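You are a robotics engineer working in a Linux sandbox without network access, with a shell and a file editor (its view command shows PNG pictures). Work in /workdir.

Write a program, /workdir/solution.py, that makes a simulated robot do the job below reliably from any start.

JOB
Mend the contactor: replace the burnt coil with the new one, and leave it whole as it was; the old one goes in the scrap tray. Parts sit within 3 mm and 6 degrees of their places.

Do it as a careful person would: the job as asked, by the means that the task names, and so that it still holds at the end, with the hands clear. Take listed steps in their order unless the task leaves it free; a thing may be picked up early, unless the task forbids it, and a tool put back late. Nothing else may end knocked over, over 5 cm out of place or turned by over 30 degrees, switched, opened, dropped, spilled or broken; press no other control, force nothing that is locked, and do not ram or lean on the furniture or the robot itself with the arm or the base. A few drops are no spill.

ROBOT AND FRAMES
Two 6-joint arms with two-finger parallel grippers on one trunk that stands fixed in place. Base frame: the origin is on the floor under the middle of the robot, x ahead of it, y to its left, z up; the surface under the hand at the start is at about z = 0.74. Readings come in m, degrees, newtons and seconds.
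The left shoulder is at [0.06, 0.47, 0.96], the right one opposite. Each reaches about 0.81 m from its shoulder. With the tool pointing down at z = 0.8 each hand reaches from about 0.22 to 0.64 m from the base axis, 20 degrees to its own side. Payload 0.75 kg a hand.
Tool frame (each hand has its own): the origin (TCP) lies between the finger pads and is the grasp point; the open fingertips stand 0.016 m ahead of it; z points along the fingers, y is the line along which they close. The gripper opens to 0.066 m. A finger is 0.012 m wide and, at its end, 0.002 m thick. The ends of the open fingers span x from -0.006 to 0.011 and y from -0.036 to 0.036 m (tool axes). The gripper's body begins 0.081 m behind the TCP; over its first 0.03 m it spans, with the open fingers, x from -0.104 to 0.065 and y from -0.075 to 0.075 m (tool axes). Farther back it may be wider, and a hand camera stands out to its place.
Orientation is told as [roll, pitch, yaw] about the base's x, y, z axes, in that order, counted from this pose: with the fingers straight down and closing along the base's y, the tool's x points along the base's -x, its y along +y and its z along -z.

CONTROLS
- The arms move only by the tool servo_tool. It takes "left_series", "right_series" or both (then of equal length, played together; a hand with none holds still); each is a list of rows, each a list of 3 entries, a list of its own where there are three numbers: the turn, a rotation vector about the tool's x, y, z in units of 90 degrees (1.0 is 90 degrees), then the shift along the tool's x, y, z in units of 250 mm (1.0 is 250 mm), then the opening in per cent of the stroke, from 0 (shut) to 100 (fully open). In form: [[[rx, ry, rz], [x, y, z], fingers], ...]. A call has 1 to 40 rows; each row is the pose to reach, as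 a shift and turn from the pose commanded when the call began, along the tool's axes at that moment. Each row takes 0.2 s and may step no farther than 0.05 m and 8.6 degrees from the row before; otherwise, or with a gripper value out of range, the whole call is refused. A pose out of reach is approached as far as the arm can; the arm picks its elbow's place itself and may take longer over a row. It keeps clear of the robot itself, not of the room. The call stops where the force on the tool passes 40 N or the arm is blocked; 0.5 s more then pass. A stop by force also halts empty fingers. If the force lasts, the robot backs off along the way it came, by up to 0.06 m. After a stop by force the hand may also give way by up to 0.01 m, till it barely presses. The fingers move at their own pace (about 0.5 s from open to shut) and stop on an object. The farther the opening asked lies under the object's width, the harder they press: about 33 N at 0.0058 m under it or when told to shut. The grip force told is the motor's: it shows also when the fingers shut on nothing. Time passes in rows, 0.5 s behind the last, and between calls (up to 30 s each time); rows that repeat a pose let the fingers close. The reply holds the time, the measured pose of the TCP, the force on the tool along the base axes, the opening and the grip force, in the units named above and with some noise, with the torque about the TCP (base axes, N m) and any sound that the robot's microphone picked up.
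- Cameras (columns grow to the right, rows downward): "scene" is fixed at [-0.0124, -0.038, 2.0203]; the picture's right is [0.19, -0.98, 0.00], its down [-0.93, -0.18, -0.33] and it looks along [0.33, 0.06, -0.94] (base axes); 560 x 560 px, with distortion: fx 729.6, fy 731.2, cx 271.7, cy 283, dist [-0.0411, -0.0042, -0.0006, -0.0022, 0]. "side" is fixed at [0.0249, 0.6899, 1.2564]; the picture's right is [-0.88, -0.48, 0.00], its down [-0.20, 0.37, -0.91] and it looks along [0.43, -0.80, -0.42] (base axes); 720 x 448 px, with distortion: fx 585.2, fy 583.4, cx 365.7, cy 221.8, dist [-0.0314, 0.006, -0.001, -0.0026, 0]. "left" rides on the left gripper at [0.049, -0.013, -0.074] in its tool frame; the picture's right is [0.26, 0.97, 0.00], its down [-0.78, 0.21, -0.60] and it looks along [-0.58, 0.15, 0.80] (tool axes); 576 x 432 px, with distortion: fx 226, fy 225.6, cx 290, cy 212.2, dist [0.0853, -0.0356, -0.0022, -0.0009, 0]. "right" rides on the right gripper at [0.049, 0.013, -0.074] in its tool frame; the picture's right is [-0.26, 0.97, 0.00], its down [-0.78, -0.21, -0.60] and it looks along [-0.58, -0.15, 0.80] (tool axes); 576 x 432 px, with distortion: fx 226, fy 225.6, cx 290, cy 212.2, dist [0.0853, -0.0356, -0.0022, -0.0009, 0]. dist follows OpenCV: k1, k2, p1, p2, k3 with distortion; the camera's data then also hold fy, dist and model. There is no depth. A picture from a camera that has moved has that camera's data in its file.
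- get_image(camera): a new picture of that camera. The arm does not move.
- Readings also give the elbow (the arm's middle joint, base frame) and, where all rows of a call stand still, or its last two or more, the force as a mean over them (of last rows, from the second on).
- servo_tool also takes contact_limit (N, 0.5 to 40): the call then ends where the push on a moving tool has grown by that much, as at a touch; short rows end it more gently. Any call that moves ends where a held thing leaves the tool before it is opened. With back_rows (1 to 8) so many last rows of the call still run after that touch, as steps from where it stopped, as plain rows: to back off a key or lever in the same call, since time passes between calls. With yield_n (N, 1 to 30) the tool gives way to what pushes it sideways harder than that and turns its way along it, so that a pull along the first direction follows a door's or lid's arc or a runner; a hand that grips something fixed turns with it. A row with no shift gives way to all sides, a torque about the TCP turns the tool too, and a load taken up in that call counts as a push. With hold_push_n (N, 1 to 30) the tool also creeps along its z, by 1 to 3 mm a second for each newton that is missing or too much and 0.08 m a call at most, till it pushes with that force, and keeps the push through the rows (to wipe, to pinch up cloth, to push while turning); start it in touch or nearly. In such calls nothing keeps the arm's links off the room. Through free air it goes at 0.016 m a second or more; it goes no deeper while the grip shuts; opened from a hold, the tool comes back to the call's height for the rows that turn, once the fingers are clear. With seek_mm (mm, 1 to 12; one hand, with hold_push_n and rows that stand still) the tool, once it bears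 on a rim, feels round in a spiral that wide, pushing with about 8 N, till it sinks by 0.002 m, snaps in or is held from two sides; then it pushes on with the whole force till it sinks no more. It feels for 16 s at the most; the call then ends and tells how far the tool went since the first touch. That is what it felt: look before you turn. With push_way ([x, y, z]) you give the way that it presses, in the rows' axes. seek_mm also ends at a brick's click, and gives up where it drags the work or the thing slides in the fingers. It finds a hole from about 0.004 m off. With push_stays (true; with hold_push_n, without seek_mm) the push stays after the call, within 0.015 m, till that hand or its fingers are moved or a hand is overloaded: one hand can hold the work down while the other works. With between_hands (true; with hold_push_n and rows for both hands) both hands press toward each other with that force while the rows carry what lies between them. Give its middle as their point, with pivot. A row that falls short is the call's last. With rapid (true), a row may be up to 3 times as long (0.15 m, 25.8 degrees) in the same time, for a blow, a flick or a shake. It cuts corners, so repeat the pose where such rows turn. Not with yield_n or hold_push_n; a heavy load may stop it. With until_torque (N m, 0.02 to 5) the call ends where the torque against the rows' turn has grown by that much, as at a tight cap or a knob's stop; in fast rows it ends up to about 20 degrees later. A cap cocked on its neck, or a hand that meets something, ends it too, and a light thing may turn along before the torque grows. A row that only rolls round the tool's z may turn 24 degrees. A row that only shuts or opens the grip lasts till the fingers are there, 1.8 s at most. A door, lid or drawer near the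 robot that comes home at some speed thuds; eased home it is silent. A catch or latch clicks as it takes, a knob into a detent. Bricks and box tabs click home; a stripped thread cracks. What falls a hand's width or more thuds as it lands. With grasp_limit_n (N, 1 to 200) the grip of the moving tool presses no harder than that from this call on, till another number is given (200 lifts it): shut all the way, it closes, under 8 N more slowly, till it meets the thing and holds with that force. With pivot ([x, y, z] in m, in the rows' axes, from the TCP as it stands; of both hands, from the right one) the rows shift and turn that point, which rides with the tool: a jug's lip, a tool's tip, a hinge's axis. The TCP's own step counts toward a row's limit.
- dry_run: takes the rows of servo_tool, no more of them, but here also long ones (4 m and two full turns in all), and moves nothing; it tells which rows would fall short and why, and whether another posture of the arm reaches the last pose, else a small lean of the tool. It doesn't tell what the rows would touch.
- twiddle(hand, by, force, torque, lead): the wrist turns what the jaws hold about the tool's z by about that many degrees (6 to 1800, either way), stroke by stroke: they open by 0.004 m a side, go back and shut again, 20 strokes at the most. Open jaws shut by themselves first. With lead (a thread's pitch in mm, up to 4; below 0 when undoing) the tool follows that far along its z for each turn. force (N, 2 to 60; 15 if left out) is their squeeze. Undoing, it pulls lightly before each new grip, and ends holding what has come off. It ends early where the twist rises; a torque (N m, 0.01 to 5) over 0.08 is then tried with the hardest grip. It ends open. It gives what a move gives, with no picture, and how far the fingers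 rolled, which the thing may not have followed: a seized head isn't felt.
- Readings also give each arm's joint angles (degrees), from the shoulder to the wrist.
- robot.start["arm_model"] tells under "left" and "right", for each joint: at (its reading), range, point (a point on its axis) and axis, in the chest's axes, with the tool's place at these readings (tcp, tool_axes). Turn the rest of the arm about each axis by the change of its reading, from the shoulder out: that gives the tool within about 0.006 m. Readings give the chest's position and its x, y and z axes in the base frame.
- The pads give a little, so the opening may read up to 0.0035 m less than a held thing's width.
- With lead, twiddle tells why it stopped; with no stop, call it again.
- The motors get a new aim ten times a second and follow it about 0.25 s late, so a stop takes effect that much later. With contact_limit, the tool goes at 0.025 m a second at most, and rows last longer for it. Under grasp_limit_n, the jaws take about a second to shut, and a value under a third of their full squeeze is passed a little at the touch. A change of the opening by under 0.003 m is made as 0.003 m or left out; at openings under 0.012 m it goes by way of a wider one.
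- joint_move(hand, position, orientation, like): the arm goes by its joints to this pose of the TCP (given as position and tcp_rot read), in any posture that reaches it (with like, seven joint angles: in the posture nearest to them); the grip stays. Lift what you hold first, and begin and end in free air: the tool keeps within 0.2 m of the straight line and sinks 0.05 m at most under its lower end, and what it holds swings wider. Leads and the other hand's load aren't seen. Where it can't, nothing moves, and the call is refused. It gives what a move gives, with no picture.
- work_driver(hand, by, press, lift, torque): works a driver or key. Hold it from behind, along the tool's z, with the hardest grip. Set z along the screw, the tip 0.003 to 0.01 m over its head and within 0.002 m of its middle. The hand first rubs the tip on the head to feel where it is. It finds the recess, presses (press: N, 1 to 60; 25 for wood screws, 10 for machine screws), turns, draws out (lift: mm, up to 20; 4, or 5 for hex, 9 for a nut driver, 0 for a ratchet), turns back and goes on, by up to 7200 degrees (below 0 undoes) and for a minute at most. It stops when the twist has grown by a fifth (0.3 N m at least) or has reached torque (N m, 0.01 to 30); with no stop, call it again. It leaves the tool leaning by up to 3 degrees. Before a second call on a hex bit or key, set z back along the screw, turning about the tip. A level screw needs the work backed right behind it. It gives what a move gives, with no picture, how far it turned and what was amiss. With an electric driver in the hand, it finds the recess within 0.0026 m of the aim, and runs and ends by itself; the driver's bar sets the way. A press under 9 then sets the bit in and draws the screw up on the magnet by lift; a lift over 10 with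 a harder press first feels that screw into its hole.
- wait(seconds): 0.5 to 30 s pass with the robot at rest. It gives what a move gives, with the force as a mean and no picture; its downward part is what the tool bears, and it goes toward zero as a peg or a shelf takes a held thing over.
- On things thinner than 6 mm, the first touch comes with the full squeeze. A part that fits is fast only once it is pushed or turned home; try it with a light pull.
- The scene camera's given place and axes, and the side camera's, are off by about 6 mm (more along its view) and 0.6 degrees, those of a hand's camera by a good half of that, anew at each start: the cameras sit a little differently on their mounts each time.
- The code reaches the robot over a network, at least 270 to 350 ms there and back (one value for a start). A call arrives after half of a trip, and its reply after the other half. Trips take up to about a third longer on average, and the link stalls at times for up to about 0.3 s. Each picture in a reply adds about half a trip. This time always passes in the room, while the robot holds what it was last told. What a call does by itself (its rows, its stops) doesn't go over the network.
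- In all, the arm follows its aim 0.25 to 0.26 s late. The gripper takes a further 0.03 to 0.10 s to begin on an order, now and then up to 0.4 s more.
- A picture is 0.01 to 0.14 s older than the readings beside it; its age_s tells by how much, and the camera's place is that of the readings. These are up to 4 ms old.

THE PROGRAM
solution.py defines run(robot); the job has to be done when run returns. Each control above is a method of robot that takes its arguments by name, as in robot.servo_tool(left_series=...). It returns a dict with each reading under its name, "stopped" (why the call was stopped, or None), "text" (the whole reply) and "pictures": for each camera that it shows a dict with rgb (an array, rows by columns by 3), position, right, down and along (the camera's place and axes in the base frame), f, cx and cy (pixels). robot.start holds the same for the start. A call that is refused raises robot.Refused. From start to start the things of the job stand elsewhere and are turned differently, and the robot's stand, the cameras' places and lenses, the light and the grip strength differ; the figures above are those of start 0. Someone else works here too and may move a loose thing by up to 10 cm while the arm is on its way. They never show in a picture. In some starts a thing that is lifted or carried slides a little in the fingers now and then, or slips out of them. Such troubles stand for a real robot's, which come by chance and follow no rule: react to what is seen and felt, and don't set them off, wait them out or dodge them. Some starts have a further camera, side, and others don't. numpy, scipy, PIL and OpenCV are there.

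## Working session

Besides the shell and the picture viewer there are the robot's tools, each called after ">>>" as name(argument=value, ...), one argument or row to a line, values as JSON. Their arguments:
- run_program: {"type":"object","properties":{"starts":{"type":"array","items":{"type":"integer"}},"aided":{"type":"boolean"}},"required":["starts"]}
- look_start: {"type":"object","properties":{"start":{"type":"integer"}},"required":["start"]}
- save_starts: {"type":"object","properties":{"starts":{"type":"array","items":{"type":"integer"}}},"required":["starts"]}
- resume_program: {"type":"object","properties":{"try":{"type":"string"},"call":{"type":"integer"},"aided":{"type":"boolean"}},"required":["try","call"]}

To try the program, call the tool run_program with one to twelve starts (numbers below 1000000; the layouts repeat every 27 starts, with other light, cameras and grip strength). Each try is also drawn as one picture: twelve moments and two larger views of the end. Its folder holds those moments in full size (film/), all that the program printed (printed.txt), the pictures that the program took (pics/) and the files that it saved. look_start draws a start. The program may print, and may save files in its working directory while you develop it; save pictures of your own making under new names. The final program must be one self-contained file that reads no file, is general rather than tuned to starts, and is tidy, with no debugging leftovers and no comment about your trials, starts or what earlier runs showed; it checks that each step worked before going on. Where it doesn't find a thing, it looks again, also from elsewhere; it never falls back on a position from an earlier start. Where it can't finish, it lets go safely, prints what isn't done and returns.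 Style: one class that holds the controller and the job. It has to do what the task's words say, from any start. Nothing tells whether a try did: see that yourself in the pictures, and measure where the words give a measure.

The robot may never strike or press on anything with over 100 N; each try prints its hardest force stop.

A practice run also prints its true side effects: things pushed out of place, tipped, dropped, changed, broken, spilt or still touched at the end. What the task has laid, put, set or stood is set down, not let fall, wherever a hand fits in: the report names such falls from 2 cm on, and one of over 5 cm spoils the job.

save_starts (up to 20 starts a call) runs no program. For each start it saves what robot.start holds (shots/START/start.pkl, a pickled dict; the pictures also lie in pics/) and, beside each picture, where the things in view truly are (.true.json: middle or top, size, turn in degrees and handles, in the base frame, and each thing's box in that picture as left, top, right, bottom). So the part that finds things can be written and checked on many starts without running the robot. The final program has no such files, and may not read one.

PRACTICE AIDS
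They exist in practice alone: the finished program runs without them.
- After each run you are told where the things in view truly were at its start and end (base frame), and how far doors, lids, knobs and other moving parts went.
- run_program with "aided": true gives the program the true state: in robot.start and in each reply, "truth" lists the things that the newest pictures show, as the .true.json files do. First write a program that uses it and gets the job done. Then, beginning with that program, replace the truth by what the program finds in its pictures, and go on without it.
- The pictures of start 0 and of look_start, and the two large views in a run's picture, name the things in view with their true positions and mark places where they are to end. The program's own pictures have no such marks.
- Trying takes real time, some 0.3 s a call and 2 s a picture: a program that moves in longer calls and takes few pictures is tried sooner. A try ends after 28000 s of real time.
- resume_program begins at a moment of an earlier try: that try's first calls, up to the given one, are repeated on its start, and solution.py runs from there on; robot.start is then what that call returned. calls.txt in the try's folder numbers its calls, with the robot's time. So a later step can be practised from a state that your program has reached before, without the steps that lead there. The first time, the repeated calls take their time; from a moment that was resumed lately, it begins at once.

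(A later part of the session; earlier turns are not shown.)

```bash
cd /workdir; cat src/c_hand.py; cat dev/rec.py; cat runs/066_start298/printed.txt | head -50; cat runs/066_start300/printed.txt | head -50
```

```text
# ---------------------------------------------------------------- the hand (tool axes) and the arm

STROKE = 66 * MM
FINGERTIP = np.array([2.5, 0, 18]) * MM
# Lines of the outline of the finger at +y, as its camera sees it, counted from its gripping face.
FINGER_LINES = np.array([[(14.7, 18.6, -19.4), (6.9, 3.0, 18.3)], [(7.3, 0.2, 18.3), (-2.3, 0.1, 18.3)],
                         [(-2.3, 0.1, 18.3), (-25.4, 6.4, -49.4)]]) * MM
FINGER_BLADE = np.array([(7.3, 0, 18.3), (7, 3, 18.3), (-2.3, 0, 18.3), (-28, 7, -58), (21, 31, -50),
                         (18, 5, -40), (-26, 8, -72), (16, 8, -68), (16, 35, -62)]) * MM
FINGER_KNUCKLE = np.array([(x, y, z) for x, z in ((14, -24), (24, -41), (28.5, -49), (27, -56), (10, -60))
                           for y in (4, 36)]) * MM
PALM = np.array([(x, y, z) for x in (-104, -70, -35, 0, 35, 65) for y in (-75, -38, 0, 38, 75)
                 for z in ((-81, -111, -141) if x in (-104, 65) else (-81,))]) * MM
CAMERA_CASE = np.array([(x, y, z) for x, z in ((42, -62), (66, -72)) for y in (-28, 0, 28)]) * MM
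JOINT_SIGNS = dict(left=(-1, 1, 1, -1, 1, -1), right=(1, 1, 1, 1, 1, 1))
JOINT_ZEROS = (0, -78.69, -11.31, 0, 0, 0)
# How far each joint may stand from its reading, and the contactor from where it was first seen.
PLAY = np.append(np.array([1.0, 0.25, 0.35, 2.4, 1.75, 1.85]) * DEG, np.array([8, 8, 4]) * MM)


def both_fingers(points, opening):
    points = points + [0, opening / 2, 0]
    return points * [1, -1, 1], points


def finger_edges(view, opening, correction):
    """The fingers' outline as their camera should see it, dark against the mat."""
    counts = (24, 8, 36)
    line = np.vstack([np.linspace(a, b, n + 2)[1:-1] for (a, b), n in zip(FINGER_LINES, counts)])
    ways = np.repeat(FINGER_LINES[:, 1] - FINGER_LINES[:, 0], counts, 0)
    ways = np.vstack([ways * [-1, 1, -1], ways]) / np.tile(norm(ways), 2)[:, None]
    points = apply(correction, np.vstack(both_fingers(line, opening)))
    tones = [np.tile(TONES[side], (len(ways), 1)) for side in ("dark", "mat")]
    return edges_at(view, points, ways @ correction[:3, :3].T, *tones)


def hand_points(opening, flare=0.4):
    """Points on the fingers, the gripper's body and the camera, to be kept off other things."""
    finger = [(x, y, 18 - back) for back in (0, 6, 12, 20, 30, 42, 56, 72)
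              for x in (-4 - 0.34 * back, 2.5, 9 + 0.2 * back + 8 * (back > 50))
              for y in (0, 3 + flare * back)]
    fingers, rest = both_fingers(np.array(finger) * MM, 0), np.vstack([PALM, CAMERA_CASE])
    travel = np.outer(np.repeat([-0.5, 0.5, 0], [len(finger), len(finger), len(rest)]), [0, 1, 0])
    return np.vstack([*fingers, rest]) + np.multiply.outer(opening, travel)


def joints_for(arm, tool):
    """Azimuth, shoulder pitch, elbow bend, forearm roll, wrist pitch and tool roll for a pose."""
    upper, fore, hand = arm.lengths
    wrist = tool[..., :3, 3] - hand * tool[..., :3, 2] - arm.shoulder
    azimuth = np.arctan2(wrist[..., 1], wrist[..., 0])
    bend = np.arccos(np.clip((norm(wrist) ** 2 - upper ** 2 - fore ** 2) / (2 * upper * fore), -1, 1))
    pitch = (-np.arctan2(wrist[..., 2], norm(wrist[..., :2]))
             - np.arctan2(fore * np.sin(bend), upper + fore * np.cos(bend)))
    rest = turn("y", -pitch - bend) @ turn("z", -azimuth) @ tool @ turn("y", -np.pi / 2)
    return np.stack([azimuth, pitch, bend, np.arctan2(rest[..., 1, 0], -rest[..., 2, 0]),
                     np.arccos(np.clip(rest[..., 0, 0], -1, 1)),
                     np.arctan2(rest[..., 0, 1], rest[..., 0, 2])], -1)


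def tool_for(arm, joints):
    """The tool's pose, as the motors tell it, at these joint angles."""
    upper, fore, hand = (shift([length, 0, 0]) for length in arm.lengths)
    q = np.moveaxis(joints, -1, 0)
    return (shift(arm.shoulder) @ turn("z", q[0]) @ turn("y", q[1]) @ upper @ turn("y", q[2]) @ fore
            @ turn("x", q[3]) @ turn("y", q[4]) @ hand @ turn("x", q[5]) @ turn("y", np.pi / 2))


def rates(arm, joints, point=(0, 0, 0)):
    """How the tool turns, and how a point of it moves (rows), with each joint (columns)."""
    tools = tool_for(arm, joints + 1e-4 * np.eye(7, 6, -1)) @ shift(point)
    return np.hstack([rotvec_of(tools[1:] @ inverse(tools[0])), (tools[1:] - tools[0])[:, :3, 3]]).T / 1e-4


def joints_read(arm, reading):
    """The joint angles of a reading, made finer by the tool's position."""
    told = (np.delete(reading[arm.side + "_joint angles"], 2) * JOINT_SIGNS[arm.side] + JOINT_ZEROS) * DEG
    gap = reading[arm.side + "_position"] - tool_for(arm, told)[:3, 3]
    return told + np.linalg.pinv(rates(arm, told)[3:]) @ gap


def joint_biases(arm):
    """How far the joints stand from their readings, by the tool's poses as the contactor told them."""
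    effects, gaps, noise = [np.diag(1 / PLAY)], [np.zeros(len(PLAY))], np.repeat([0.3 * DEG, MM], 3)
    for angles, true in arm.bearings:
        read = tool_for(arm, angles)
        effects.append(np.hstack([rates(arm, angles), np.eye(6, 3, -3)]) / noise[:, None])
        gaps.append(np.append(rotvec_of(true @ inverse(read)), (true - read)[:3, 3]) / noise)
    return (np.linalg.pinv(np.vstack(effects)) @ np.hstack(gaps))[:6]


def line_between(start, end, stride):
    """Poses in a straight line after start, up to end."""
    twist, way = rotvec_of(end @ inverse(start)), end[:3, 3] - start[:3, 3]
    count = int(max(norm(way) / stride, norm(twist) / (4 * DEG))) + 1
    part = np.arange(1, count + 1)[:, None] / count
    return shift(part * way) @ about(start[:3, 3], part * twist) @ start


# ---------------------------------------------------------------- the table, as a map of heights

CELL = 2 * MM
MAP_ORIGIN, MAP_SHAPE = np.array([0.0, -0.7]), (700, 500)
MAP_POINTS = np.dstack([*np.meshgrid(*(MAP_ORIGIN[i] + CELL * np.arange(MAP_SHAPE[1 - i]) for i in (0, 1))),
                        np.full(MAP_SHAPE, TABLE)])


def look_up(grid, points):
    cells = ((points[..., :2] - MAP_ORIGIN) / CELL).round().astype(int)
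    return grid[np.clip(cells[..., 1], 0, MAP_SHAPE[0] - 1), np.clip(cells[..., 0], 0, MAP_SHAPE[1] - 1)]


def widened(grid, margin):
    return cv2.dilate(grid, disc(round(margin / CELL)))


def distance_from(mask):
    return cv2.distanceTransform((~mask).astype(np.uint8), cv2.DIST_L2, 5) * CELL


def on_map(view, mask):
    """A mask of the view's pixels, laid on the table."""
    return sample(mask.astype(np.uint8), project(view, MAP_POINTS))


def mat_in(view, things):
    """Where the view shows the mat, or one of these things that stand on it."""
    green = np.isin(colour_map(view), ("mat", "shade")) | silhouette(view, things, 4)
    return cv2.morphologyEx(on_map(view, green), cv2.MORPH_CLOSE, np.ones((7, 7)))


def hidden_heights(bare, eye, nearest):
    """How high things may stand where the eye sees no bare table.

    A wide thing may rise steeply behind its front edge, but not where the table shows past it.
    """
    ahead = MAP_POINTS[..., 0]
    front = np.maximum.accumulate(bare * np.maximum(ahead, nearest), 1)
    depth = cv2.dilate(cv2.erode((ahead - front) * (front > 0), np.ones((31, 1))), np.ones((71, 1)))
    rise = np.minimum(1.5 * depth, 0.3)
    rays = MAP_POINTS + 0.85 * rise[..., None] * UP - eye
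    rise[look_up(bare, eye + rays * (TABLE - eye[2]) / rays[..., 2:])] = 0
    return rise


def heights_of(name, at):
    """A map of the table with only this thing on it."""
    grid = np.full(MAP_SHAPE, TABLE, np.float32)
    for box in sorted(apply(at, corners(BODIES[name].low, BODIES[name].high)), key=lambda b: b[:, 2].max()):
        fill_hull(grid, (box[:, :2] - MAP_ORIGIN) / CELL, float(box[:, 2].max()))
    return grid


def clearance(ground, tools, points):
    """How high above the ground the lowest of the points stays, for each pose of the tool."""
    placed = apply(tools, points)
    return (placed[..., 2] - look_up(ground, placed)).min(-1)


def rests_of(name):
    """Poses at the origin on each face (rows; upright first, then on either end) at many yaws."""
    tips = pose(np.array([(0, 0, 0), (1, 0, 0), (-1, 0, 0), (0, 1, 0), (0, -1, 0), (2, 0, 0)]) * np.pi / 2)
    tips = tips @ shift(-BODIES[name].middle)
    tips = raised(tips, -apply(tips, hull_of(name))[..., 2].min(1))
    return turn("z", np.arange(0, 360, 15) * DEG) @ tips[:, None]


def perches_of(name, centre, scatter, ground, dice):
    """Random poses in which a part may lie round a pose, each tilted till it sits lowest."""
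    shape, perches = BODIES[name], []
    tilts = pose(np.mgrid[-40:41:8, -40:41:8, :1].reshape(3, -1).T * DEG)
    for x, y, yaw, roll in dice.normal(size=(400, 4)) * scatter * (MM, MM, DEG, DEG):
        lying = turn("z", yaw) @ turn("y", round(roll * 2 / np.pi) * np.pi / 2) @ shift(-shape.middle)
        poses = centre @ shift([x, y, 0]) @ tilts @ lying
        gaps = clearance(ground, poses, shape.points[::3])
        perches.append(raised(poses[gaps.argmax()], -gaps.max()))
    return perches


def grasps_of(name, to_insert):
    """Tool poses in a part's frame: closing along any axis that fits, from all round that axis."""
    shape, grasps = BODIES[name], []
    for closing in (turn("z", np.pi / 2), np.eye(4), turn("x", np.pi / 2)):
        if 2 * shape.half @ np.abs(closing[:3, 1]) < STROKE - 8 * MM:
            tools = closing @ np.concatenate([turn("x", side) @ turn("y", np.arange(0, 360, 5) * DEG)
                                              for side in (0, np.pi)])
            pinch = shape.middle if abs(closing[2, 1]) > 0.5 else shape.pinch * UP
            if name == "cover" and to_insert:  # held near one end, so that the camera sees past it
                tools = tools[tools[:, 2, 0] < 0.05]
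                pinch = pinch + np.outer(np.sign(tools[:, 1, 0]), [0, 22 * MM, 0])
            grasps.append(shift(pinch) @ tools @ shift(-FINGERTIP))
    return np.concatenate(grasps)


def pushes_of(name, at):
    """For each side of a part, the level way to push it and tool poses with the fingertips behind it."""
    hull, tools = apply(at, hull_of(name)), at @ grasps_of(name, False)
    height = np.ptp(hull[:, 2])
    for axis in np.vstack([at[:3, :3].T, -at[:3, :3].T]):
        if abs(axis[2]) < 0.6:
            way = axis * (1 - UP) / norm(axis[:2])
            back = np.ptp(hull @ way) / 2 + 0.4 * height + 6 * MM  # the fingers widen upward
            tip = hull.mean(0) - back * way + (6 * MM - height / 2) * UP
            yield way, shift(tip - apply(tools, FINGERTIP[None])[:, 0]) @ tools


def width_in(name, grasp):
    """How far apart the fingers stand when they hold a part in this grasp."""
    return 2 * np.abs(grasp[..., :3, 1]).round() @ BODIES[name].half


def way_out(at, grasp):
    """The steepest way along the faces by which a part is grasped, for each unit of height."""
    normal = at[:3, :3] @ grasp[:3, 1].round()
    return (UP - normal * normal[2]) / (1 - normal[2] ** 2)


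def squared(name, grip):
    """A part's pose in the hand once the shut fingers have turned it flat and centred it."""
    grip = about(FINGERTIP, np.cross(grip[:3, :3] @ grip[1, :3].round(), [0, 1, 0])) @ grip
    return shift([0, -middle_of(name, grip)[1], 0]) @ grip


def nearest_like(name, at, other):
    """Of the poses in which a thing looks the same as in this one, that nearest to the other."""
    count = BODIES[name].symmetry
    likes = at @ turn("z", np.arange(count) * 2 * np.pi / count)
    return likes[angle_between(other, likes).argmin()]


def misfit(name, at, goal):
    """Distance and angle between two poses of a part, like turns left aside."""
    distance = norm(middle_of(name, at) - middle_of(name, goal))
    return distance, angle_between(at, nearest_like(name, goal, at))


import sys,pickle,glob,time,json
exec(open('/workdir/core.py').read())
sys.path.insert(0,'/workdir/dev')
from mont import mont
np.set_printoptions(suppress=True,precision=2,linewidth=170)
class Rec:
    def __init__(s,run):
        s.dir=glob.glob(f'/workdir/runs/{run}')[0]; d=pickle.load(open(s.dir+'/record.pkl','rb')); s.__dict__.update(d)
        s.calls=[i for i,c in enumerate(s.log) if c[0]=='get_image']
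    def picture(s,n):
        i=s.calls[n]; cam,p=list(s.log[i][2]['pictures'].items())[0]
        if p.get('rgb') is not None: return dict(p,rgb=cv2.imdecode(p['rgb'],1))
        fs=sorted(f for f in glob.glob(s.dir+'/pics/*.png') if not f.split('/')[-1].startswith('000_'))
        fs.sort(key=lambda f:int(f.split('/')[-1].split('_')[0]))
        fs=fs[len(fs)-len(s.calls):]
        return dict(p,rgb=cv2.imread(fs[n])[...,::-1].copy())
    def view(s,f):
        v=view_of(s.picture(f['pic']),f['camera'].copy()); v.free=np.unpackbits(f['free'])[:v.free.size].reshape(v.free.shape); return v
    def fits_of(s,n): return [f for f in s.fits if f['pic']==n]
def drawfit(view,moving,fixed,im=None,s=2,col=(0,255,255)):
    if im is None:
        im=cv2.resize((np.clip((view.tone**2-8)/255,0,1)**.7*255).astype(np.uint8)[...,::-1],None,fx=s,fy=s,interpolation=cv2.INTER_CUBIC)
    e=outline(view,moving,fixed)
    off=np.arange(-1,1.1,.25)
    r=response(view.sharp,e,e.pixels[:,None]+off[:,None]*e.normals[:,None]).max(1) if len(e.pixels) else []
    for u,c,k in zip(e.pixels,e.crease,r): cv2.circle(im,tuple(np.round(((u+.5)*s-.5)*16).astype(int).tolist()),14,(255,0,255) if k<.2 else (255,255,0) if c else col,-1,cv2.LINE_AA,4)
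    return im,e
def crop(view,moving,fixed,size=540,pad=14):
    e=outline(view,moving,fixed); lo,hi=e.pixels.min(0)-pad,e.pixels.max(0)+pad; c=(lo+hi)/2; h=(hi-lo).max()/2
    s=max(2,int(size/2/h)+1); im,_=drawfit(view,moving,fixed,s=s)
    return cv2.resize(cv2.getRectSubPix(im,(int(2*h*s),)*2,tuple(((c+.5)*s).tolist())),(size,size),interpolation=cv2.INTER_AREA)
Trouble: the cover left the fingers.
Trouble: the burnt coil left the fingers.
Trouble: the cover is not between the fingers.
Trouble: the cover is not between the fingers.
Trouble: the cover is not between the fingers.
Trouble: the cover had to be pushed into the open.
Trouble: the cover is not between the fingers.
Trouble: the cover is not between the fingers.
Trouble: the cover is not between the fingers.
Trouble: the cover is not between the fingers.
Trouble: the cover is not between the fingers.
Trouble: the cover is not between the fingers.
Trouble: the cover is not where it was expected.
Trouble: the cover is not where it was expected.
Not done: cover to seat
Trouble: the armature left the fingers.
Trouble: the armature is not between the fingers.
Trouble: the armature is not between the fingers.
Trouble: the armature is not where it was expected.
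Trouble: the armature is not where it was expected.
Trouble: the armature can't be taken as it lies.
Trouble: the armature is not where it was expected.
Trouble: the armature is not between the fingers.
Trouble: the armature can't be taken as it lies.
Trouble: the armature can't be taken as it lies.
Trouble: the armature is not where it was expected.
Trouble: the armature is not between the fingers.
Not done: armature to seat, carrier to seat, cover to seat
```

```bash
cd /workdir; ls runs/066_start298 runs/066_start300; ls runs/066_start298/pics/*.png | xargs -n1 basename | tr '\n' ' '; echo; ls runs/066_start300/pics/*.png | xargs -n1 basename | tr '\n' ' '; echo; head -c 600 runs/066_start298/calls.txt; wc -l runs/066_start298/calls.txt runs/066_start300/calls.txt; grep -n "cover" src/a_geometry.py src/b_vision.py; cat dev/mont.py
```

```text
runs/066_start298:
calls.txt
film
film.png
pics
printed.txt
solution.py

runs/066_start300:
calls.txt
film
film.png
pics
printed.txt
solution.py
000_left.png 000_right.png 000_scene.png 000_side.png 004_scene.png 007_left.png 009_left.png 029_scene.png 032_left.png 035_left.png 038_left.png 040_left.png 049_left.png 063_left.png 065_left.png 070_left.png 078_left.png 090_left.png 092_left.png 096_left.png 105_left.png 115_left.png 119_right.png 121_right.png 137_scene.png 139_left.png 143_right.png 145_right.png 155_right.png 167_right.png 169_right.png 172_right.png 180_right.png 192_right.png 196_left.png 198_left.png 209_left.png 212_left.png 216_left.png 221_left.png 236_left.png 238_left.png 241_left.png 249_left.png 251_left.png 255_left.png 260_left.png 264_left.png 274_left.png 276_left.png 278_left.png 286_left.png 288_left.png 290_left.png 301_left.png 303_left.png 306_left.png 321_scene.png 323_left.png 325_left.png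 328_left.png 332_left.png 347_scene.png 349_left.png 351_left.png 354_left.png 357_left.png 371_scene.png 373_left.png 375_left.png 377_left.png 394_scene.png 396_left.png 398_left.png 402_left.png 418_scene.png 420_left.png 422_left.png 424_left.png 426_left.png 441_scene.png 443_left.png 445_left.png 447_left.png 449_left.png 464_scene.png 466_left.png 468_left.png 470_left.png 474_left.png 489_scene.png 491_left.png 493_left.png 495_left.png 498_left.png 513_scene.png 515_left.png 517_left.png 519_left.png 521_left.png 537_scene.png 539_left.png 541_left.png 543_left.png 546_right.png 553_scene.png 555_left.png 557_left.png 559_left.png 562_right.png 
000_left.png 000_right.png 000_scene.png 000_side.png 004_scene.png 007_left.png 009_left.png 024_left.png 036_left.png 039_left.png 041_left.png 050_left.png 062_left.png 066_right.png 069_right.png 079_right.png 091_right.png 094_right.png 096_right.png 107_right.png 117_right.png 120_right.png 122_right.png 132_right.png 134_right.png 137_right.png 142_right.png 148_right.png 153_right.png 177_right.png 179_right.png 181_right.png 190_right.png 198_scene.png 200_left.png 204_right.png 206_right.png 209_right.png 211_right.png 215_left.png 217_left.png 219_left.png 235_scene.png 237_right.png 241_left.png 244_right.png 247_right.png 249_right.png 267_scene.png 269_right.png 272_left.png 276_right.png 278_right.png 280_right.png 282_right.png 289_scene.png 291_right.png 294_left.png 298_right.png 300_right.png 302_right.png 304_right.png 306_right.png 313_scene.png 315_right.png 318_left.png 322_right.png 325_left.png 328_right.png 334_scene.png 336_right.png 339_left.png 343_right.png 345_right.png 348_left.png 350_left.png 356_scene.png 358_right.png 361_left.png 364_right.png 367_right.png 370_left.png 373_left.png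 392_scene.png 394_right.png 397_left.png 400_right.png 402_right.png 408_scene.png 410_right.png 415_scene.png 417_right.png 420_left.png 423_right.png 427_right.png 430_right.png 437_scene.png 439_right.png 442_left.png 444_left.png 447_right.png 451_left.png 454_right.png 456_right.png 460_right.png 
1 3.6 s servo_tool
2 8.3 s servo_tool
3 8.6 s get_image
4 25.0 s servo_tool
5 25.3 s get_image
6 28.9 s servo_tool
7 29.3 s get_image
8 31.7 s servo_tool
9 32.7 s servo_tool
10 33.7 s servo_tool
11 34.7 s servo_tool
12 35.7 s servo_tool
13 36.8 s servo_tool
14 37.8 s servo_tool
15 38.9 s servo_tool
16 39.9 s servo_tool
17 41.3 s servo_tool
18 44.5 s servo_tool
19 45.5 s servo_tool
20 46.7 s servo_tool
21 48.3 s servo_tool
22 52.3 s servo_tool
23 52.6 s get_image
24 59.8 s servo_tool
25 60.1 s get_image
26 86.7 s servo_tool
27 87.0 s get_image
28 103.8 s servo_tool
29 104.2 s get_image
30 107.1  520 runs/066_start298/calls.txt
  422 runs/066_start300/calls.txt
  942 total
src/a_geometry.py:141:    "cover": body(boxes("pale", 28, 50, (30, 33)) + boxes("pale", (24.5, 28), 50, (0, 30))
src/a_geometry.py:164:# The shifts that leave the cover's rows of slots much the same.
src/b_vision.py:265:    """The pixels that the things cover, and those within the margin of them."""
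import sys,cv2,numpy as np
def mont(ims,cols,out,scale=1):
    h=max(i.shape[0] for i in ims);w=max(i.shape[1] for i in ims)
    ims=[np.pad(i,((0,h-i.shape[0]),(0,w-i.shape[1]),(0,0))) for i in ims]
    while len(ims)%cols: ims.append(np.zeros_like(ims[0]))
    g=np.vstack([np.hstack(ims[k:k+cols]) for k in range(0,len(ims),cols)])
    if scale!=1: g=cv2.resize(g,None,fx=scale,fy=scale,interpolation=cv2.INTER_CUBIC if scale>1 else cv2.INTER_AREA)
    cv2.imwrite(out,g)
if __name__=='__main__':
    mont([cv2.imread(f) for f in sys.argv[3:]],int(sys.argv[1]),'/workdir/pics/m.png',float(sys.argv[2]))
```

```bash
cd /workdir; sed -n 95,182p src/a_geometry.py; cat src/b_vision.py
```

```text
    paint = np.array([-1] + [coats.index(coat) for coat in coats])

    def paint_at(points):
        inside = ((points[:, None] > low) & (points[:, None] < high)).all(2)
        return paint[(inside * np.arange(1, len(parts) + 1)).max(1)]

    points, ways = [], []
    for span in spans:
        for axis in np.flatnonzero(span[:, 1] - span[:, 0] >= 3):
            count = int((span[axis, 1] - span[axis, 0]) / 2)
            way, u, v = np.roll(np.eye(3), -axis, 0)
            along = np.outer(np.linspace(*span[axis], 2 * count + 1)[1::2], way)
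            for corner in [u * i + v * j for i in u @ span for j in v @ span]:
                a, b, c, d = (paint_at(along + corner + 0.06 * (i * u + j * v))
                              for i in (-1, 1) for j in (-1, 1))
                flat = (a == b) & (c == d) | (a == c) & (b == d)
                edge = ~flat & (np.min([a, b, c, d], 0) < 0) & (crisp(along + corner) if crisp else True)
                points.append((along + corner)[edge])
                ways.append(np.tile(way, (edge.sum(), 1)))
    points, first = np.unique(np.vstack(points).round(1), axis=0, return_index=True)
    half = np.array([high[:, 0].max(), high[:, 1].max(), high[:, 2].max() / 2]).round() * MM
    top = np.mgrid[0.15:0.85:4j, 0.15:0.85:4j, 1:2].reshape(3, -1, 1).T
    marks = (low[:, None] + top * (high - low)[:, None])[[coat == "brass" for coat in coats]]
    tones = np.array([[TONES[coat.split("/")[face]] for face in (0, -1)] for coat in coats])
    return SimpleNamespace(low=low * MM, high=high * MM, half=half, middle=half[2] * UP,
                           points=points * MM, ways=np.vstack(ways)[first], marks=marks.reshape(-1, 3) * MM,
                           tones=tones, colours=colours, symmetry=symmetry,
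                           pinch=pinch * MM, seat=seat * MM, rim=rim * MM)


def coil(*colours):
    """A coil; its terminals lie toward -x, as does the contactor's label."""
    colour = colours[0]
    bobbin = [box for x, y, z in ((24, 23, (0.3, 2.3)), (20.6, 19.5, (2.3, 28)), (24, 23, (28, 30)))
              for box in boxes(colour, (10.5, x), y, z) + boxes(colour, 10.5, (8.5, y), z)]
    terminals = [("brass", (-24.2, -15.1), y, (30, 31.2)) for y in ((-20, -10.2), (10.2, 20))]
    return body(bobbin + terminals, colours, 1, pinch=12, seat=12, rim=46)


BODIES = {
    "base": body(boxes("steel", 50, 70, (0, 4)) + [("brass", (-44.1, -33.4), (-20, 20), (3, 4.02))]
                 + boxes("dark", 28, 50.1, (4, 12)) + boxes("dark", 28, (39, 50.1), (12, 52))
                 + boxes("dark", 23.5, (39, 45.7), (52, 57.7))
                 + boxes("dark", (11, 15.3), (32.5, 39), (12, 54))
                 + boxes("iron", 10, (29.3, 38), (12, 46.1)) + boxes("iron", 9.6, 7.5, (12, 46.1)),
                 ("steel", "pale"), 1),
    "cover": body(boxes("pale", 28, 50, (30, 33)) + boxes("pale", (24.5, 28), 50, (0, 30))
                  + boxes("pale", 24.5, (46.5, 50), (0, 30))
                  + [box for x in (12.1, 16.2, 20.2) for y in (9, (19, 37))
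                     for box in boxes("dark", (x - 0.8, x + 0.8), y, (32, 33.02))],
                  ("steel", "pale"), 2, pinch=12, seat=52, rim=58),
    "carrier": body(boxes("red", 16, 31.3, (9, 17.5)) + boxes("red", (10.8, 16), 31.3, (0, 9))
                    + [box for y in (5, (16, 25.6)) for box in boxes("copper/red", 16, y, (17.5, 20.5))],
                    ("red", "copper", "pink", "brown"), 2, pinch=6, seat=53, rim=62),
    "armature": body(boxes("iron/shade", 9.9, 37.9, (0.3, 15.7))
                     + [box for y in (1.8, (24.4, 28)) for box in boxes("copper", 9.92, y, (6.2, 9.8))],
                     ("iron", "dark", "steel", "pale"), 2, pinch=6, seat=46.1, rim=58),
    "burnt coil": coil("brown", "dark"),
    "new coil": coil("blue", "azure"),
    "tray": body(boxes("red", 48, 48, (0, 4)) + boxes("red", (49.9, 50), 50, (4, 30))
                 + boxes("red", 50, (49.9, 50), (4, 30))
                 + boxes("red", (50, 54), 54, (29.9, 30)) + boxes("red", 50, (50, 54), (29.9, 30)),
                 ("red", "pink"), 4,
                 crisp=lambda p: (np.abs(p[:, :2]).min(1) < 44) & (np.abs(p[:, 2] - 15) > 14)),
}
TRAY_FLOOR = 4 * MM
# The turns and flips that leave a coil's outline much the same.
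COIL_LIKES = np.array([about(15 * MM * UP, (flip, 0, 0)) @ turn("z", quarter * np.pi / 2)
                       for flip in (0, np.pi) for quarter in range(4)])
# The shifts that leave the cover's rows of slots much the same.
COVER_LIKES = shift(np.outer([0, -28, 28], [0, MM, 0]))


def corners(low, high):
    """The eight corners of each box."""
    picks = np.array([[i, j, k] for i in (0, 1) for j in (0, 1) for k in (0, 1)], bool)
    return np.where(picks, high[..., None, :], low[..., None, :])


def hull_of(name):
    """The corners of the box round a thing, those at its foot coming at the even places."""
    return corners(BODIES[name].middle - BODIES[name].half, BODIES[name].middle + BODIES[name].half)


def middle_of(name, at):
    return apply(at, BODIES[name].middle[None])[..., 0, :]


# ---------------------------------------------------------------- seeing

def disc(radius):
    return cv2.getStructuringElement(cv2.MORPH_ELLIPSE, (2 * radius + 1,) * 2)


def view_of(picture, camera=None):
    """A picture made ready for fitting; camera is its pose, if known better than it is given."""
    if camera is None:
        axes = np.column_stack([picture[key] for key in ("right", "down", "along")])
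        camera = pose(Rotation.from_matrix(axes).as_rotvec(), picture["position"])
    rgb = np.asarray(picture["rgb"], np.float32)[..., :3]
    soft = cv2.GaussianBlur(rgb, (0, 0), 1.0) + 4
    greenness = np.log(soft[..., 1] ** 2 / (soft[..., 0] * soft[..., 2]))
    green = (greenness > 0.3) & (soft[..., 1] > np.maximum(soft[..., 0], 70))
    if green.mean() > 0.02:
        rgb = rgb * (np.array(COLOURS["mat"]) / np.median(rgb[green], 0)).astype(np.float32)
    tone = np.sqrt(rgb + 8)
    view = SimpleNamespace(camera=camera, tone=tone, free=np.ones(rgb.shape[:2], np.uint8),
                           focal=np.array([picture["f"], picture.get("fy", picture["f"])]),
                           centre=np.array([picture["cx"], picture["cy"]]),
                           dist=np.array(picture.get("dist", np.zeros(5)), float))
    for key, blur in (("sharp", 0.7), ("blunt", 1.3)):
        smooth = cv2.GaussianBlur(tone, (0, 0), blur)
        slopes = [cv2.Sobel(smooth, -1, i, 1 - i, scale=1 / 8) for i in (1, 0)]
        steep = norm(np.dstack(slopes)) + 1e-6
        broad = cv2.morphologyEx(steep, cv2.MORPH_OPEN, disc(round(3 * blur + 0.5)))  # soft shadows
        setattr(view, key, [slope * (1 - broad / steep)[..., None] for slope in slopes])
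    return view


def project(view, points):
    """The pixels at which the view shows these points."""
    local = (points - view.camera[:3, 3]) @ view.camera[:3, :3]
    x, y = np.moveaxis(local[..., :2] / np.maximum(local[..., 2:], MM), -1, 0)
    k1, k2, p1, p2, k3 = view.dist
    r = np.minimum(x * x + y * y, 3.0)
    scale = 1 + r * (k1 + r * (k2 + r * k3))
    bent = np.stack([x * scale + 2 * p1 * x * y + p2 * (r + 2 * x * x),
                     y * scale + 2 * p2 * x * y + p1 * (r + 2 * y * y)], -1)
    return np.clip(bent * view.focal + view.centre, -5000, 5000)


def ground_point(view, pixel, height):
    """The point at this height that the view shows at the pixel."""
    lens = np.array([[view.focal[0], 0, view.centre[0]], [0, view.focal[1], view.centre[1]], UP])
    flat = cv2.undistortPoints(np.array([[pixel]], float), lens, view.dist).ravel()
    ray = view.camera[:3, :3] @ np.append(flat, 1)
    return view.camera[:3, 3] + ray * (height - view.camera[2, 3]) / ray[2]


def sample(image, pixels):
    """The picture's values at a 2-D array of pixel positions; zero outside it."""
    return cv2.remap(image, pixels.astype(np.float32), None, cv2.INTER_LINEAR)


def in_sight(view, pixels):
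    inside = ((pixels > 3) & (pixels < np.array(view.free.shape[::-1]) - 4)).all(-1)
    column, row = np.moveaxis((pixels * inside[..., None]).round().astype(int), -1, 0)
    return inside & (view.free[row, column] > 0)


def fill_hull(image, pixels, value):
    hull = cv2.convexHull(pixels.round().astype(np.int32))
    cv2.fillConvexPoly(image, hull, value)


def trace(eye, rays, things):
    """How far along each ray (1 is its length) the first thing lies, and that thing's tone."""
    depth, tone = np.full(len(rays), np.inf), np.tile(TONES["mat"], (len(rays), 1))
    for name, at in things.items():
        shape = BODIES[name]
        to_middle = middle_of(name, at) - eye
        near = np.flatnonzero(norm(np.cross(rays, to_middle)) < 1.05 * norm(shape.half) * norm(rays))
        start, ways = (eye - at[:3, 3]) @ at[:3, :3], (rays[near] @ at[:3, :3])[:, None] + 1e-12
        a, b = (shape.low - start) / ways, (shape.high - start) / ways
        enter, leave = np.minimum(a, b).max(2), np.maximum(a, b).min(2)
        enter[(enter > leave) | (enter < 0)] = np.inf
        first = np.flatnonzero(enter.min(1) < depth[near])
        hit = first, enter[first].argmin(1)
        flank = np.abs(at[2, np.minimum(a[hit], b[hit]).argmax(1)]) < 0.7
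        depth[near[first]], tone[near[first]] = enter[hit], shape.tones[hit[1], flank.astype(int)]
    return depth, tone


def edges_at(view, points, ways, before, after):
    """Edge points in the picture, with the changes of tone that may show across each."""
    pixels = project(view, points)
    along = project(view, points + ways * MM) - pixels
    normals = along[:, ::-1] * [-1, 1] / (norm(along)[:, None] + 1e-9)
    crease = norm(after - before) < 1.5
    step = np.where(crease[:, None], 1, after - before)
    hue = step - step.mean(1, keepdims=True)  # holds under any shade or glare
    metals = [(tone == TONES[metal]).all(1) for tone in (before, after) for metal in ("iron", "copper")]
    shiny = crease | np.any(metals, 0)
    steps = np.stack([step, np.where(norm(hue)[:, None] > 0.8, hue, step)]
                     + [np.where(shiny[:, None], grey, step) for grey in (-1, 1)], 2)
    return SimpleNamespace(points=points, pixels=pixels, normals=normals, crease=crease, ways=ways,
                           steps=(steps / np.linalg.norm(steps, axis=1, keepdims=True)).astype(np.float32),
                           weights=np.minimum(norm(along), 2) * np.where(crease, 0.35, 1))


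def outline(view, moving, fixed):
    """The edges of the moving things that the view should show."""
    things, eye = {**fixed, **moving}, view.camera[:3, 3]
    points = np.vstack([apply(at, BODIES[name].points) for name, at in moving.items()])
    ways = np.vstack([BODIES[name].ways @ at[:3, :3].T for name, at in moving.items()])
    seen = np.flatnonzero(in_sight(view, project(view, points)))
    rays = points[seen] - eye
    clear = (1 - trace(eye, rays, things)[0]) * norm(rays) < 0.5 * MM
    seen, rays = seen[clear], rays[clear]
    across = np.cross(rays, ways[seen])
    across *= (norm(rays) / (norm(across) + 1e-9) / view.focal[0])[:, None]
    beside = rays + np.multiply.outer([-1.6, -0.3, 0.3, 1.6], across)
    tones = trace(eye, beside.reshape(-1, 3), things)[1].reshape(4, -1, 3)
    plain = (norm(tones[3] - tones[0]) < 1.5) == (norm(tones[2] - tones[1]) < 1.5)
    return edges_at(view, points[seen[plain]], ways[seen[plain]], tones[0, plain], tones[3, plain])


def response(slopes, edges, pixels, pick=slice(None)):
    """How strongly the picture shows each edge (rows) at each of several pixels (columns)."""
    across = sum(sample(slope, pixels) * edges.normals[pick, None, i, None].astype(np.float32)
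                 for i, slope in enumerate(slopes))
    return (across @ edges.steps[pick]).max(2)


def spread(at, turns, shifts):
    """Twists that tell how unsure a pose is, by the errors about and along its axes."""
    spins = at[:3, :3].T * np.array(turns)[:, None] * DEG
    slides = at[:3, :3].T * np.array(shifts)[:, None] * MM
    return np.block([[spins, np.cross(at[:3, 3], spins)], [np.zeros((3, 3)), slides]])


def twisted(twist, point):
    """The correction of a pose that a small twist stands for, exact at the point."""
    return shift(np.cross(twist[..., :3], point) + twist[..., 3:]) @ about(point, twist[..., :3])


def flow(view, points, twists):
    """Pixel motion of the points (n x 2 x k) for one unit of each twist."""
    speeds = np.cross(twists[:, None, :3], points) + twists[:, None, 3:]
    return np.moveaxis(project(view, points + 0.01 * speeds) - project(view, points), 0, -1) * 100


def scan(view, edges, twists, tries):
    """Rough matches of the edges within their spread, as (evidence, amount of each twist)."""
    total = np.cumsum(edges.weights)
    pick = np.searchsorted(total, np.linspace(0, total[-1], 162)[1:-1])
    points = edges.points[pick]
    motion = flow(view, points, twists)
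    drift = motion.mean(0)
    to_shift = np.linalg.pinv(drift)
    reach = np.clip(2.5 * norm(drift), 3, 50)
    axes = [np.arange(-np.ceil(r / 2), np.ceil(r / 2) + 1) * 2 for r in reach]
    shifts = np.stack(np.meshgrid(*axes), -1).reshape(-1, 2)
    slid = np.swapaxes(motion @ to_shift @ shifts.T, 1, 2)
    draws = np.random.default_rng(0).normal(size=(tries, len(twists)))
    draws[0] = 0
    matches = []
    for amounts in draws - draws @ drift.T @ to_shift.T:
        pixels = project(view, apply(twisted(amounts @ twists, points.mean(0)), points))
        shown = np.clip(response(view.blunt, edges, pixels[:, None] + slid, pick) / 0.5, 0, 1).mean(0)
        moves = amounts + shifts @ to_shift.T
        evidence = shown - 0.25 - 0.005 * (moves ** 2).sum(1)
        matches.append((evidence.max() * total[-1], moves[evidence.argmax()]))
    return matches


def refine(view, edges_for, twists, amounts, point):
    """Pull the edges onto the picture's; edges_for gives them for a correction of the pose."""
    for radius in (5, 3, 2, 1.5):
        edges = edges_for(twisted(amounts @ twists, point))
        if len(edges.points) < 12:
            return None
        offsets = np.arange(-radius - 0.5, radius + 0.6, 0.25)
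        shown = response(view.sharp, edges,
                         edges.pixels[:, None] + offsets[:, None] * edges.normals[:, None])
        shown, offsets, before, after = shown[:, 1:-1], offsets[1:-1], shown[:, :-2], shown[:, 2:]
        peaks = (shown >= before) & (shown > after)
        appeal = peaks * np.sqrt(np.clip(shown, 0, 1)) * np.exp(-(offsets / radius) ** 2)
        best = np.arange(len(shown)), appeal.argmax(1)
        gaps = offsets[best[1]]
        strength = np.clip((shown[best] - 0.08) / 0.3, 0, 1) * (appeal[best] > 0)
        motion = np.einsum("ni,nik->nk", edges.normals, flow(view, edges.points, twists))
        change = np.zeros(len(twists))
        for _ in range(8):
            trust = edges.weights * strength / (1 + ((gaps - motion @ change) * 4 / radius) ** 2)
            change = np.linalg.solve((motion.T * trust) @ motion + 3 * np.eye(len(twists)),
                                     (motion.T * trust) @ gaps - 3 * amounts)
        amounts = amounts + change
    matched = strength * np.clip(2.5 - 2 * np.abs(gaps - motion @ change), 0, 1)
    score = np.average(matched, weights=edges.weights)
    return SimpleNamespace(correction=twisted(amounts @ twists, point), score=score,
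                           size=edges.weights.sum(), surprise=norm(amounts),
                           evidence=(score - 0.4) * edges.weights.sum() - amounts @ amounts)


def best_match(view, models, twists, tries):
    """The best fit among several models, each a function that gives edges for a correction."""
    rough = []
    for index, edges_for in enumerate(models):
        edges = edges_for(np.eye(4))
        if len(edges.points) >= 12:
            rough += [(evidence, index, amounts, edges.points.mean(0))
                      for evidence, amounts in scan(view, edges, twists, tries)]
    fits = []
    for _, index, amounts, point in sorted(rough, key=lambda match: -match[0])[:3 + len(rough) // 12]:
        found = refine(view, models[index], twists, amounts, point)
        if found:
            found.index = index
            fits.append(found)
    return max(fits, key=lambda found: found.evidence, default=None)


def fit(view, guesses, fixed, twists, tries):
    """Fit things to the view. Each guess holds the poses of things that move as one."""
    def moved(guess, correction):
        return {name: correction @ at for name, at in guess.items()}

    models = [lambda correction, guess=guess: outline(view, moved(guess, correction), fixed)
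              for guess in guesses]
    found = best_match(view, models, twists, tries)
    if found:
        found.poses = moved(guesses[found.index], found.correction)
    return found


def best_of(fits, handicaps, least):
    """The fit that scores highest after its handicap; None if its own score is under the least."""
    merits = [found.score - handicap if found else 0 for found, handicap in zip(fits, handicaps)]
    found = fits[np.argmax(merits)]
    return found if found and found.score > least else None


def yellowness(tones):
    return (tones[..., :2].mean(-1) - tones[..., 2]) / tones.mean(-1)


def likeliest(view, guesses, others):
    """Of guesses that differ only in their brass marks, the one that shows them; in doubt the first."""
    eye, votes = view.camera[:3, 3], 4.0 * (np.arange(len(guesses)) == 0)
    for index, guess in enumerate(guesses):
        for name, at in guess.items():
            marks = apply(at, BODIES[name].marks)
            pixels = project(view, marks)
            seen = in_sight(view, pixels) & (trace(eye, marks - eye, {**others, **guess})[0] > 0.997)
            facing = (eye - marks) @ at[:3, 2] > 0.12 * norm(eye - marks)
            column, row = pixels[seen & facing].round().astype(int).T
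            limit = (yellowness(TONES["brass"]) + yellowness(BODIES[name].tones[0, 0])) / 2
            votes[index] += np.where(yellowness(view.tone[row, column]) > limit, 0.7, -0.3).sum()
    return guesses[votes.argmax()]


def colour_map(view):
    """The name of the nearest known colour at each pixel, whatever its shading."""
    tone = cv2.GaussianBlur(view.tone, (0, 0), 0.7)
    misses = []
    for known in TONES.values():
        shade = tone @ known / (known @ known)
        misses.append(norm(tone - shade[..., None] * known) + 4 * np.maximum(np.abs(shade - 1) - 0.1, 0))
    return np.array(list(TONES))[np.argmin(misses, 0)]


def silhouette(view, things, margin):
    """The pixels that the things cover, and those within the margin of them."""
    mask = np.zeros(view.free.shape, np.uint8)
    for name, at in things.items():
        for box in corners(BODIES[name].low, BODIES[name].high):
            fill_hull(mask, project(view, apply(at, box)), 1)
    return cv2.dilate(mask, np.ones((2 * margin + 1,) * 2, np.uint8)) > 0


def wears_its_colours(view, colours, name, things):
    """Whether the view shows enough of a thing's colours where it was fitted."""
    shown = colours[silhouette(view, things, 0) & (view.free > 0)]
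    return np.isin(shown, BODIES[name].colours).sum() > 0.25 * len(shown)


def sightings(view, colours, name, others, count):
    """Places on the table where the view shows the thing's colours in the midst of bare table."""
    shape = BODIES[name]
    like = np.isin(colours, shape.colours) & ~silhouette(view, others, 1) & (view.free > 0)
    distance = norm(ground_point(view, view.centre, TABLE) - view.camera[:3, 3])
    size = np.sqrt(shape.half[0] * shape.half[1]) * view.focal[0] / distance
    inner, outer = (cv2.GaussianBlur(like.astype(np.float32), (0, 0), k * size) for k in (0.6, 1.6))
    bare = np.isin(colours, ("mat", "shade")) + 0.3 * (colours == "beige")
    around = cv2.GaussianBlur(bare.astype(np.float32), (0, 0), 1.6 * size)
    appeal = (inner - outer) * around
    places = []
    for _ in range(count):
        _, top, _, pixel = cv2.minMaxLoc(appeal)
        if top < 0.01:
            break
        places.append(ground_point(view, pixel, TABLE + 1.5 * shape.half[2]) * [1, 1, 0] + TABLE * UP)
        cv2.circle(appeal, pixel, int(1.5 * size), 0, -1)
    return places
```

```bash
cd /workdir; P=runs/066_start298/pics; python3 dev/mont.py 3 0.9 $P/301_left.png $P/306_left.png $P/323_left.png $P/332_left.png $P/357_left.png $P/426_left.png $P/474_left.png $P/521_left.png $P/543_left.png; cp pics/m.png pics/m298.png; P=runs/066_start300/pics; python3 dev/mont.py 3 0.9 $P/235_scene.png $P/237_right.png $P/244_right.png $P/247_right.png $P/249_right.png $P/269_right.png $P/276_right.png $P/282_right.png $P/306_right.png; cp pics/m.png pics/m300.png; awk 'NR>268 && NR<330' runs/066_start298/calls.txt | tr '\n' ';' | sed 's/servo_tool/sv/g; s/get_image/IMG/g'
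```

```text
269 500.2 s sv;270 501.2 s sv;271 501.5 s IMG;272 503.9 s sv;273 505.0 s sv;274 506.0 s sv;275 507.1 s sv;276 508.1 s sv;277 509.2 s sv;278 510.2 s sv;279 511.6 s sv;280 512.6 s sv;281 514.1 s sv;282 515.6 s sv;283 517.1 s sv;284 521.1 s sv;285 521.4 s IMG;286 528.2 s sv;287 528.4 s IMG;288 541.9 s sv;289 542.2 s IMG;290 556.4 s sv;291 556.8 s IMG;292 560.5 s sv;293 561.5 s sv;294 562.5 s sv;295 562.8 s IMG;296 565.6 s sv;297 566.7 s sv;298 567.7 s sv;299 568.8 s sv;300 569.9 s sv;301 570.9 s sv;302 572.0 s sv;303 573.9 s sv;304 575.0 s sv;305 576.4 s sv;306 578.0 s sv;307 579.4 s sv;308 585.8 s sv;309 586.1 s IMG;310 594.0 s sv;311 594.4 s IMG;312 608.1 s sv;313 608.4 s IMG;314 623.5 s sv;315 623.9 s IMG;316 626.7 s sv;317 627.7 s sv;318 628.0 s IMG;319 630.8 s sv;320 631.9 s sv;321 633.0 s sv;322 634.0 s sv;323 635.1 s sv;324 636.1 s sv;325 637.1 s sv;326 638.6 s sv;327 639.6 s sv;328 641.9 s sv;329 643.5 s sv;
```

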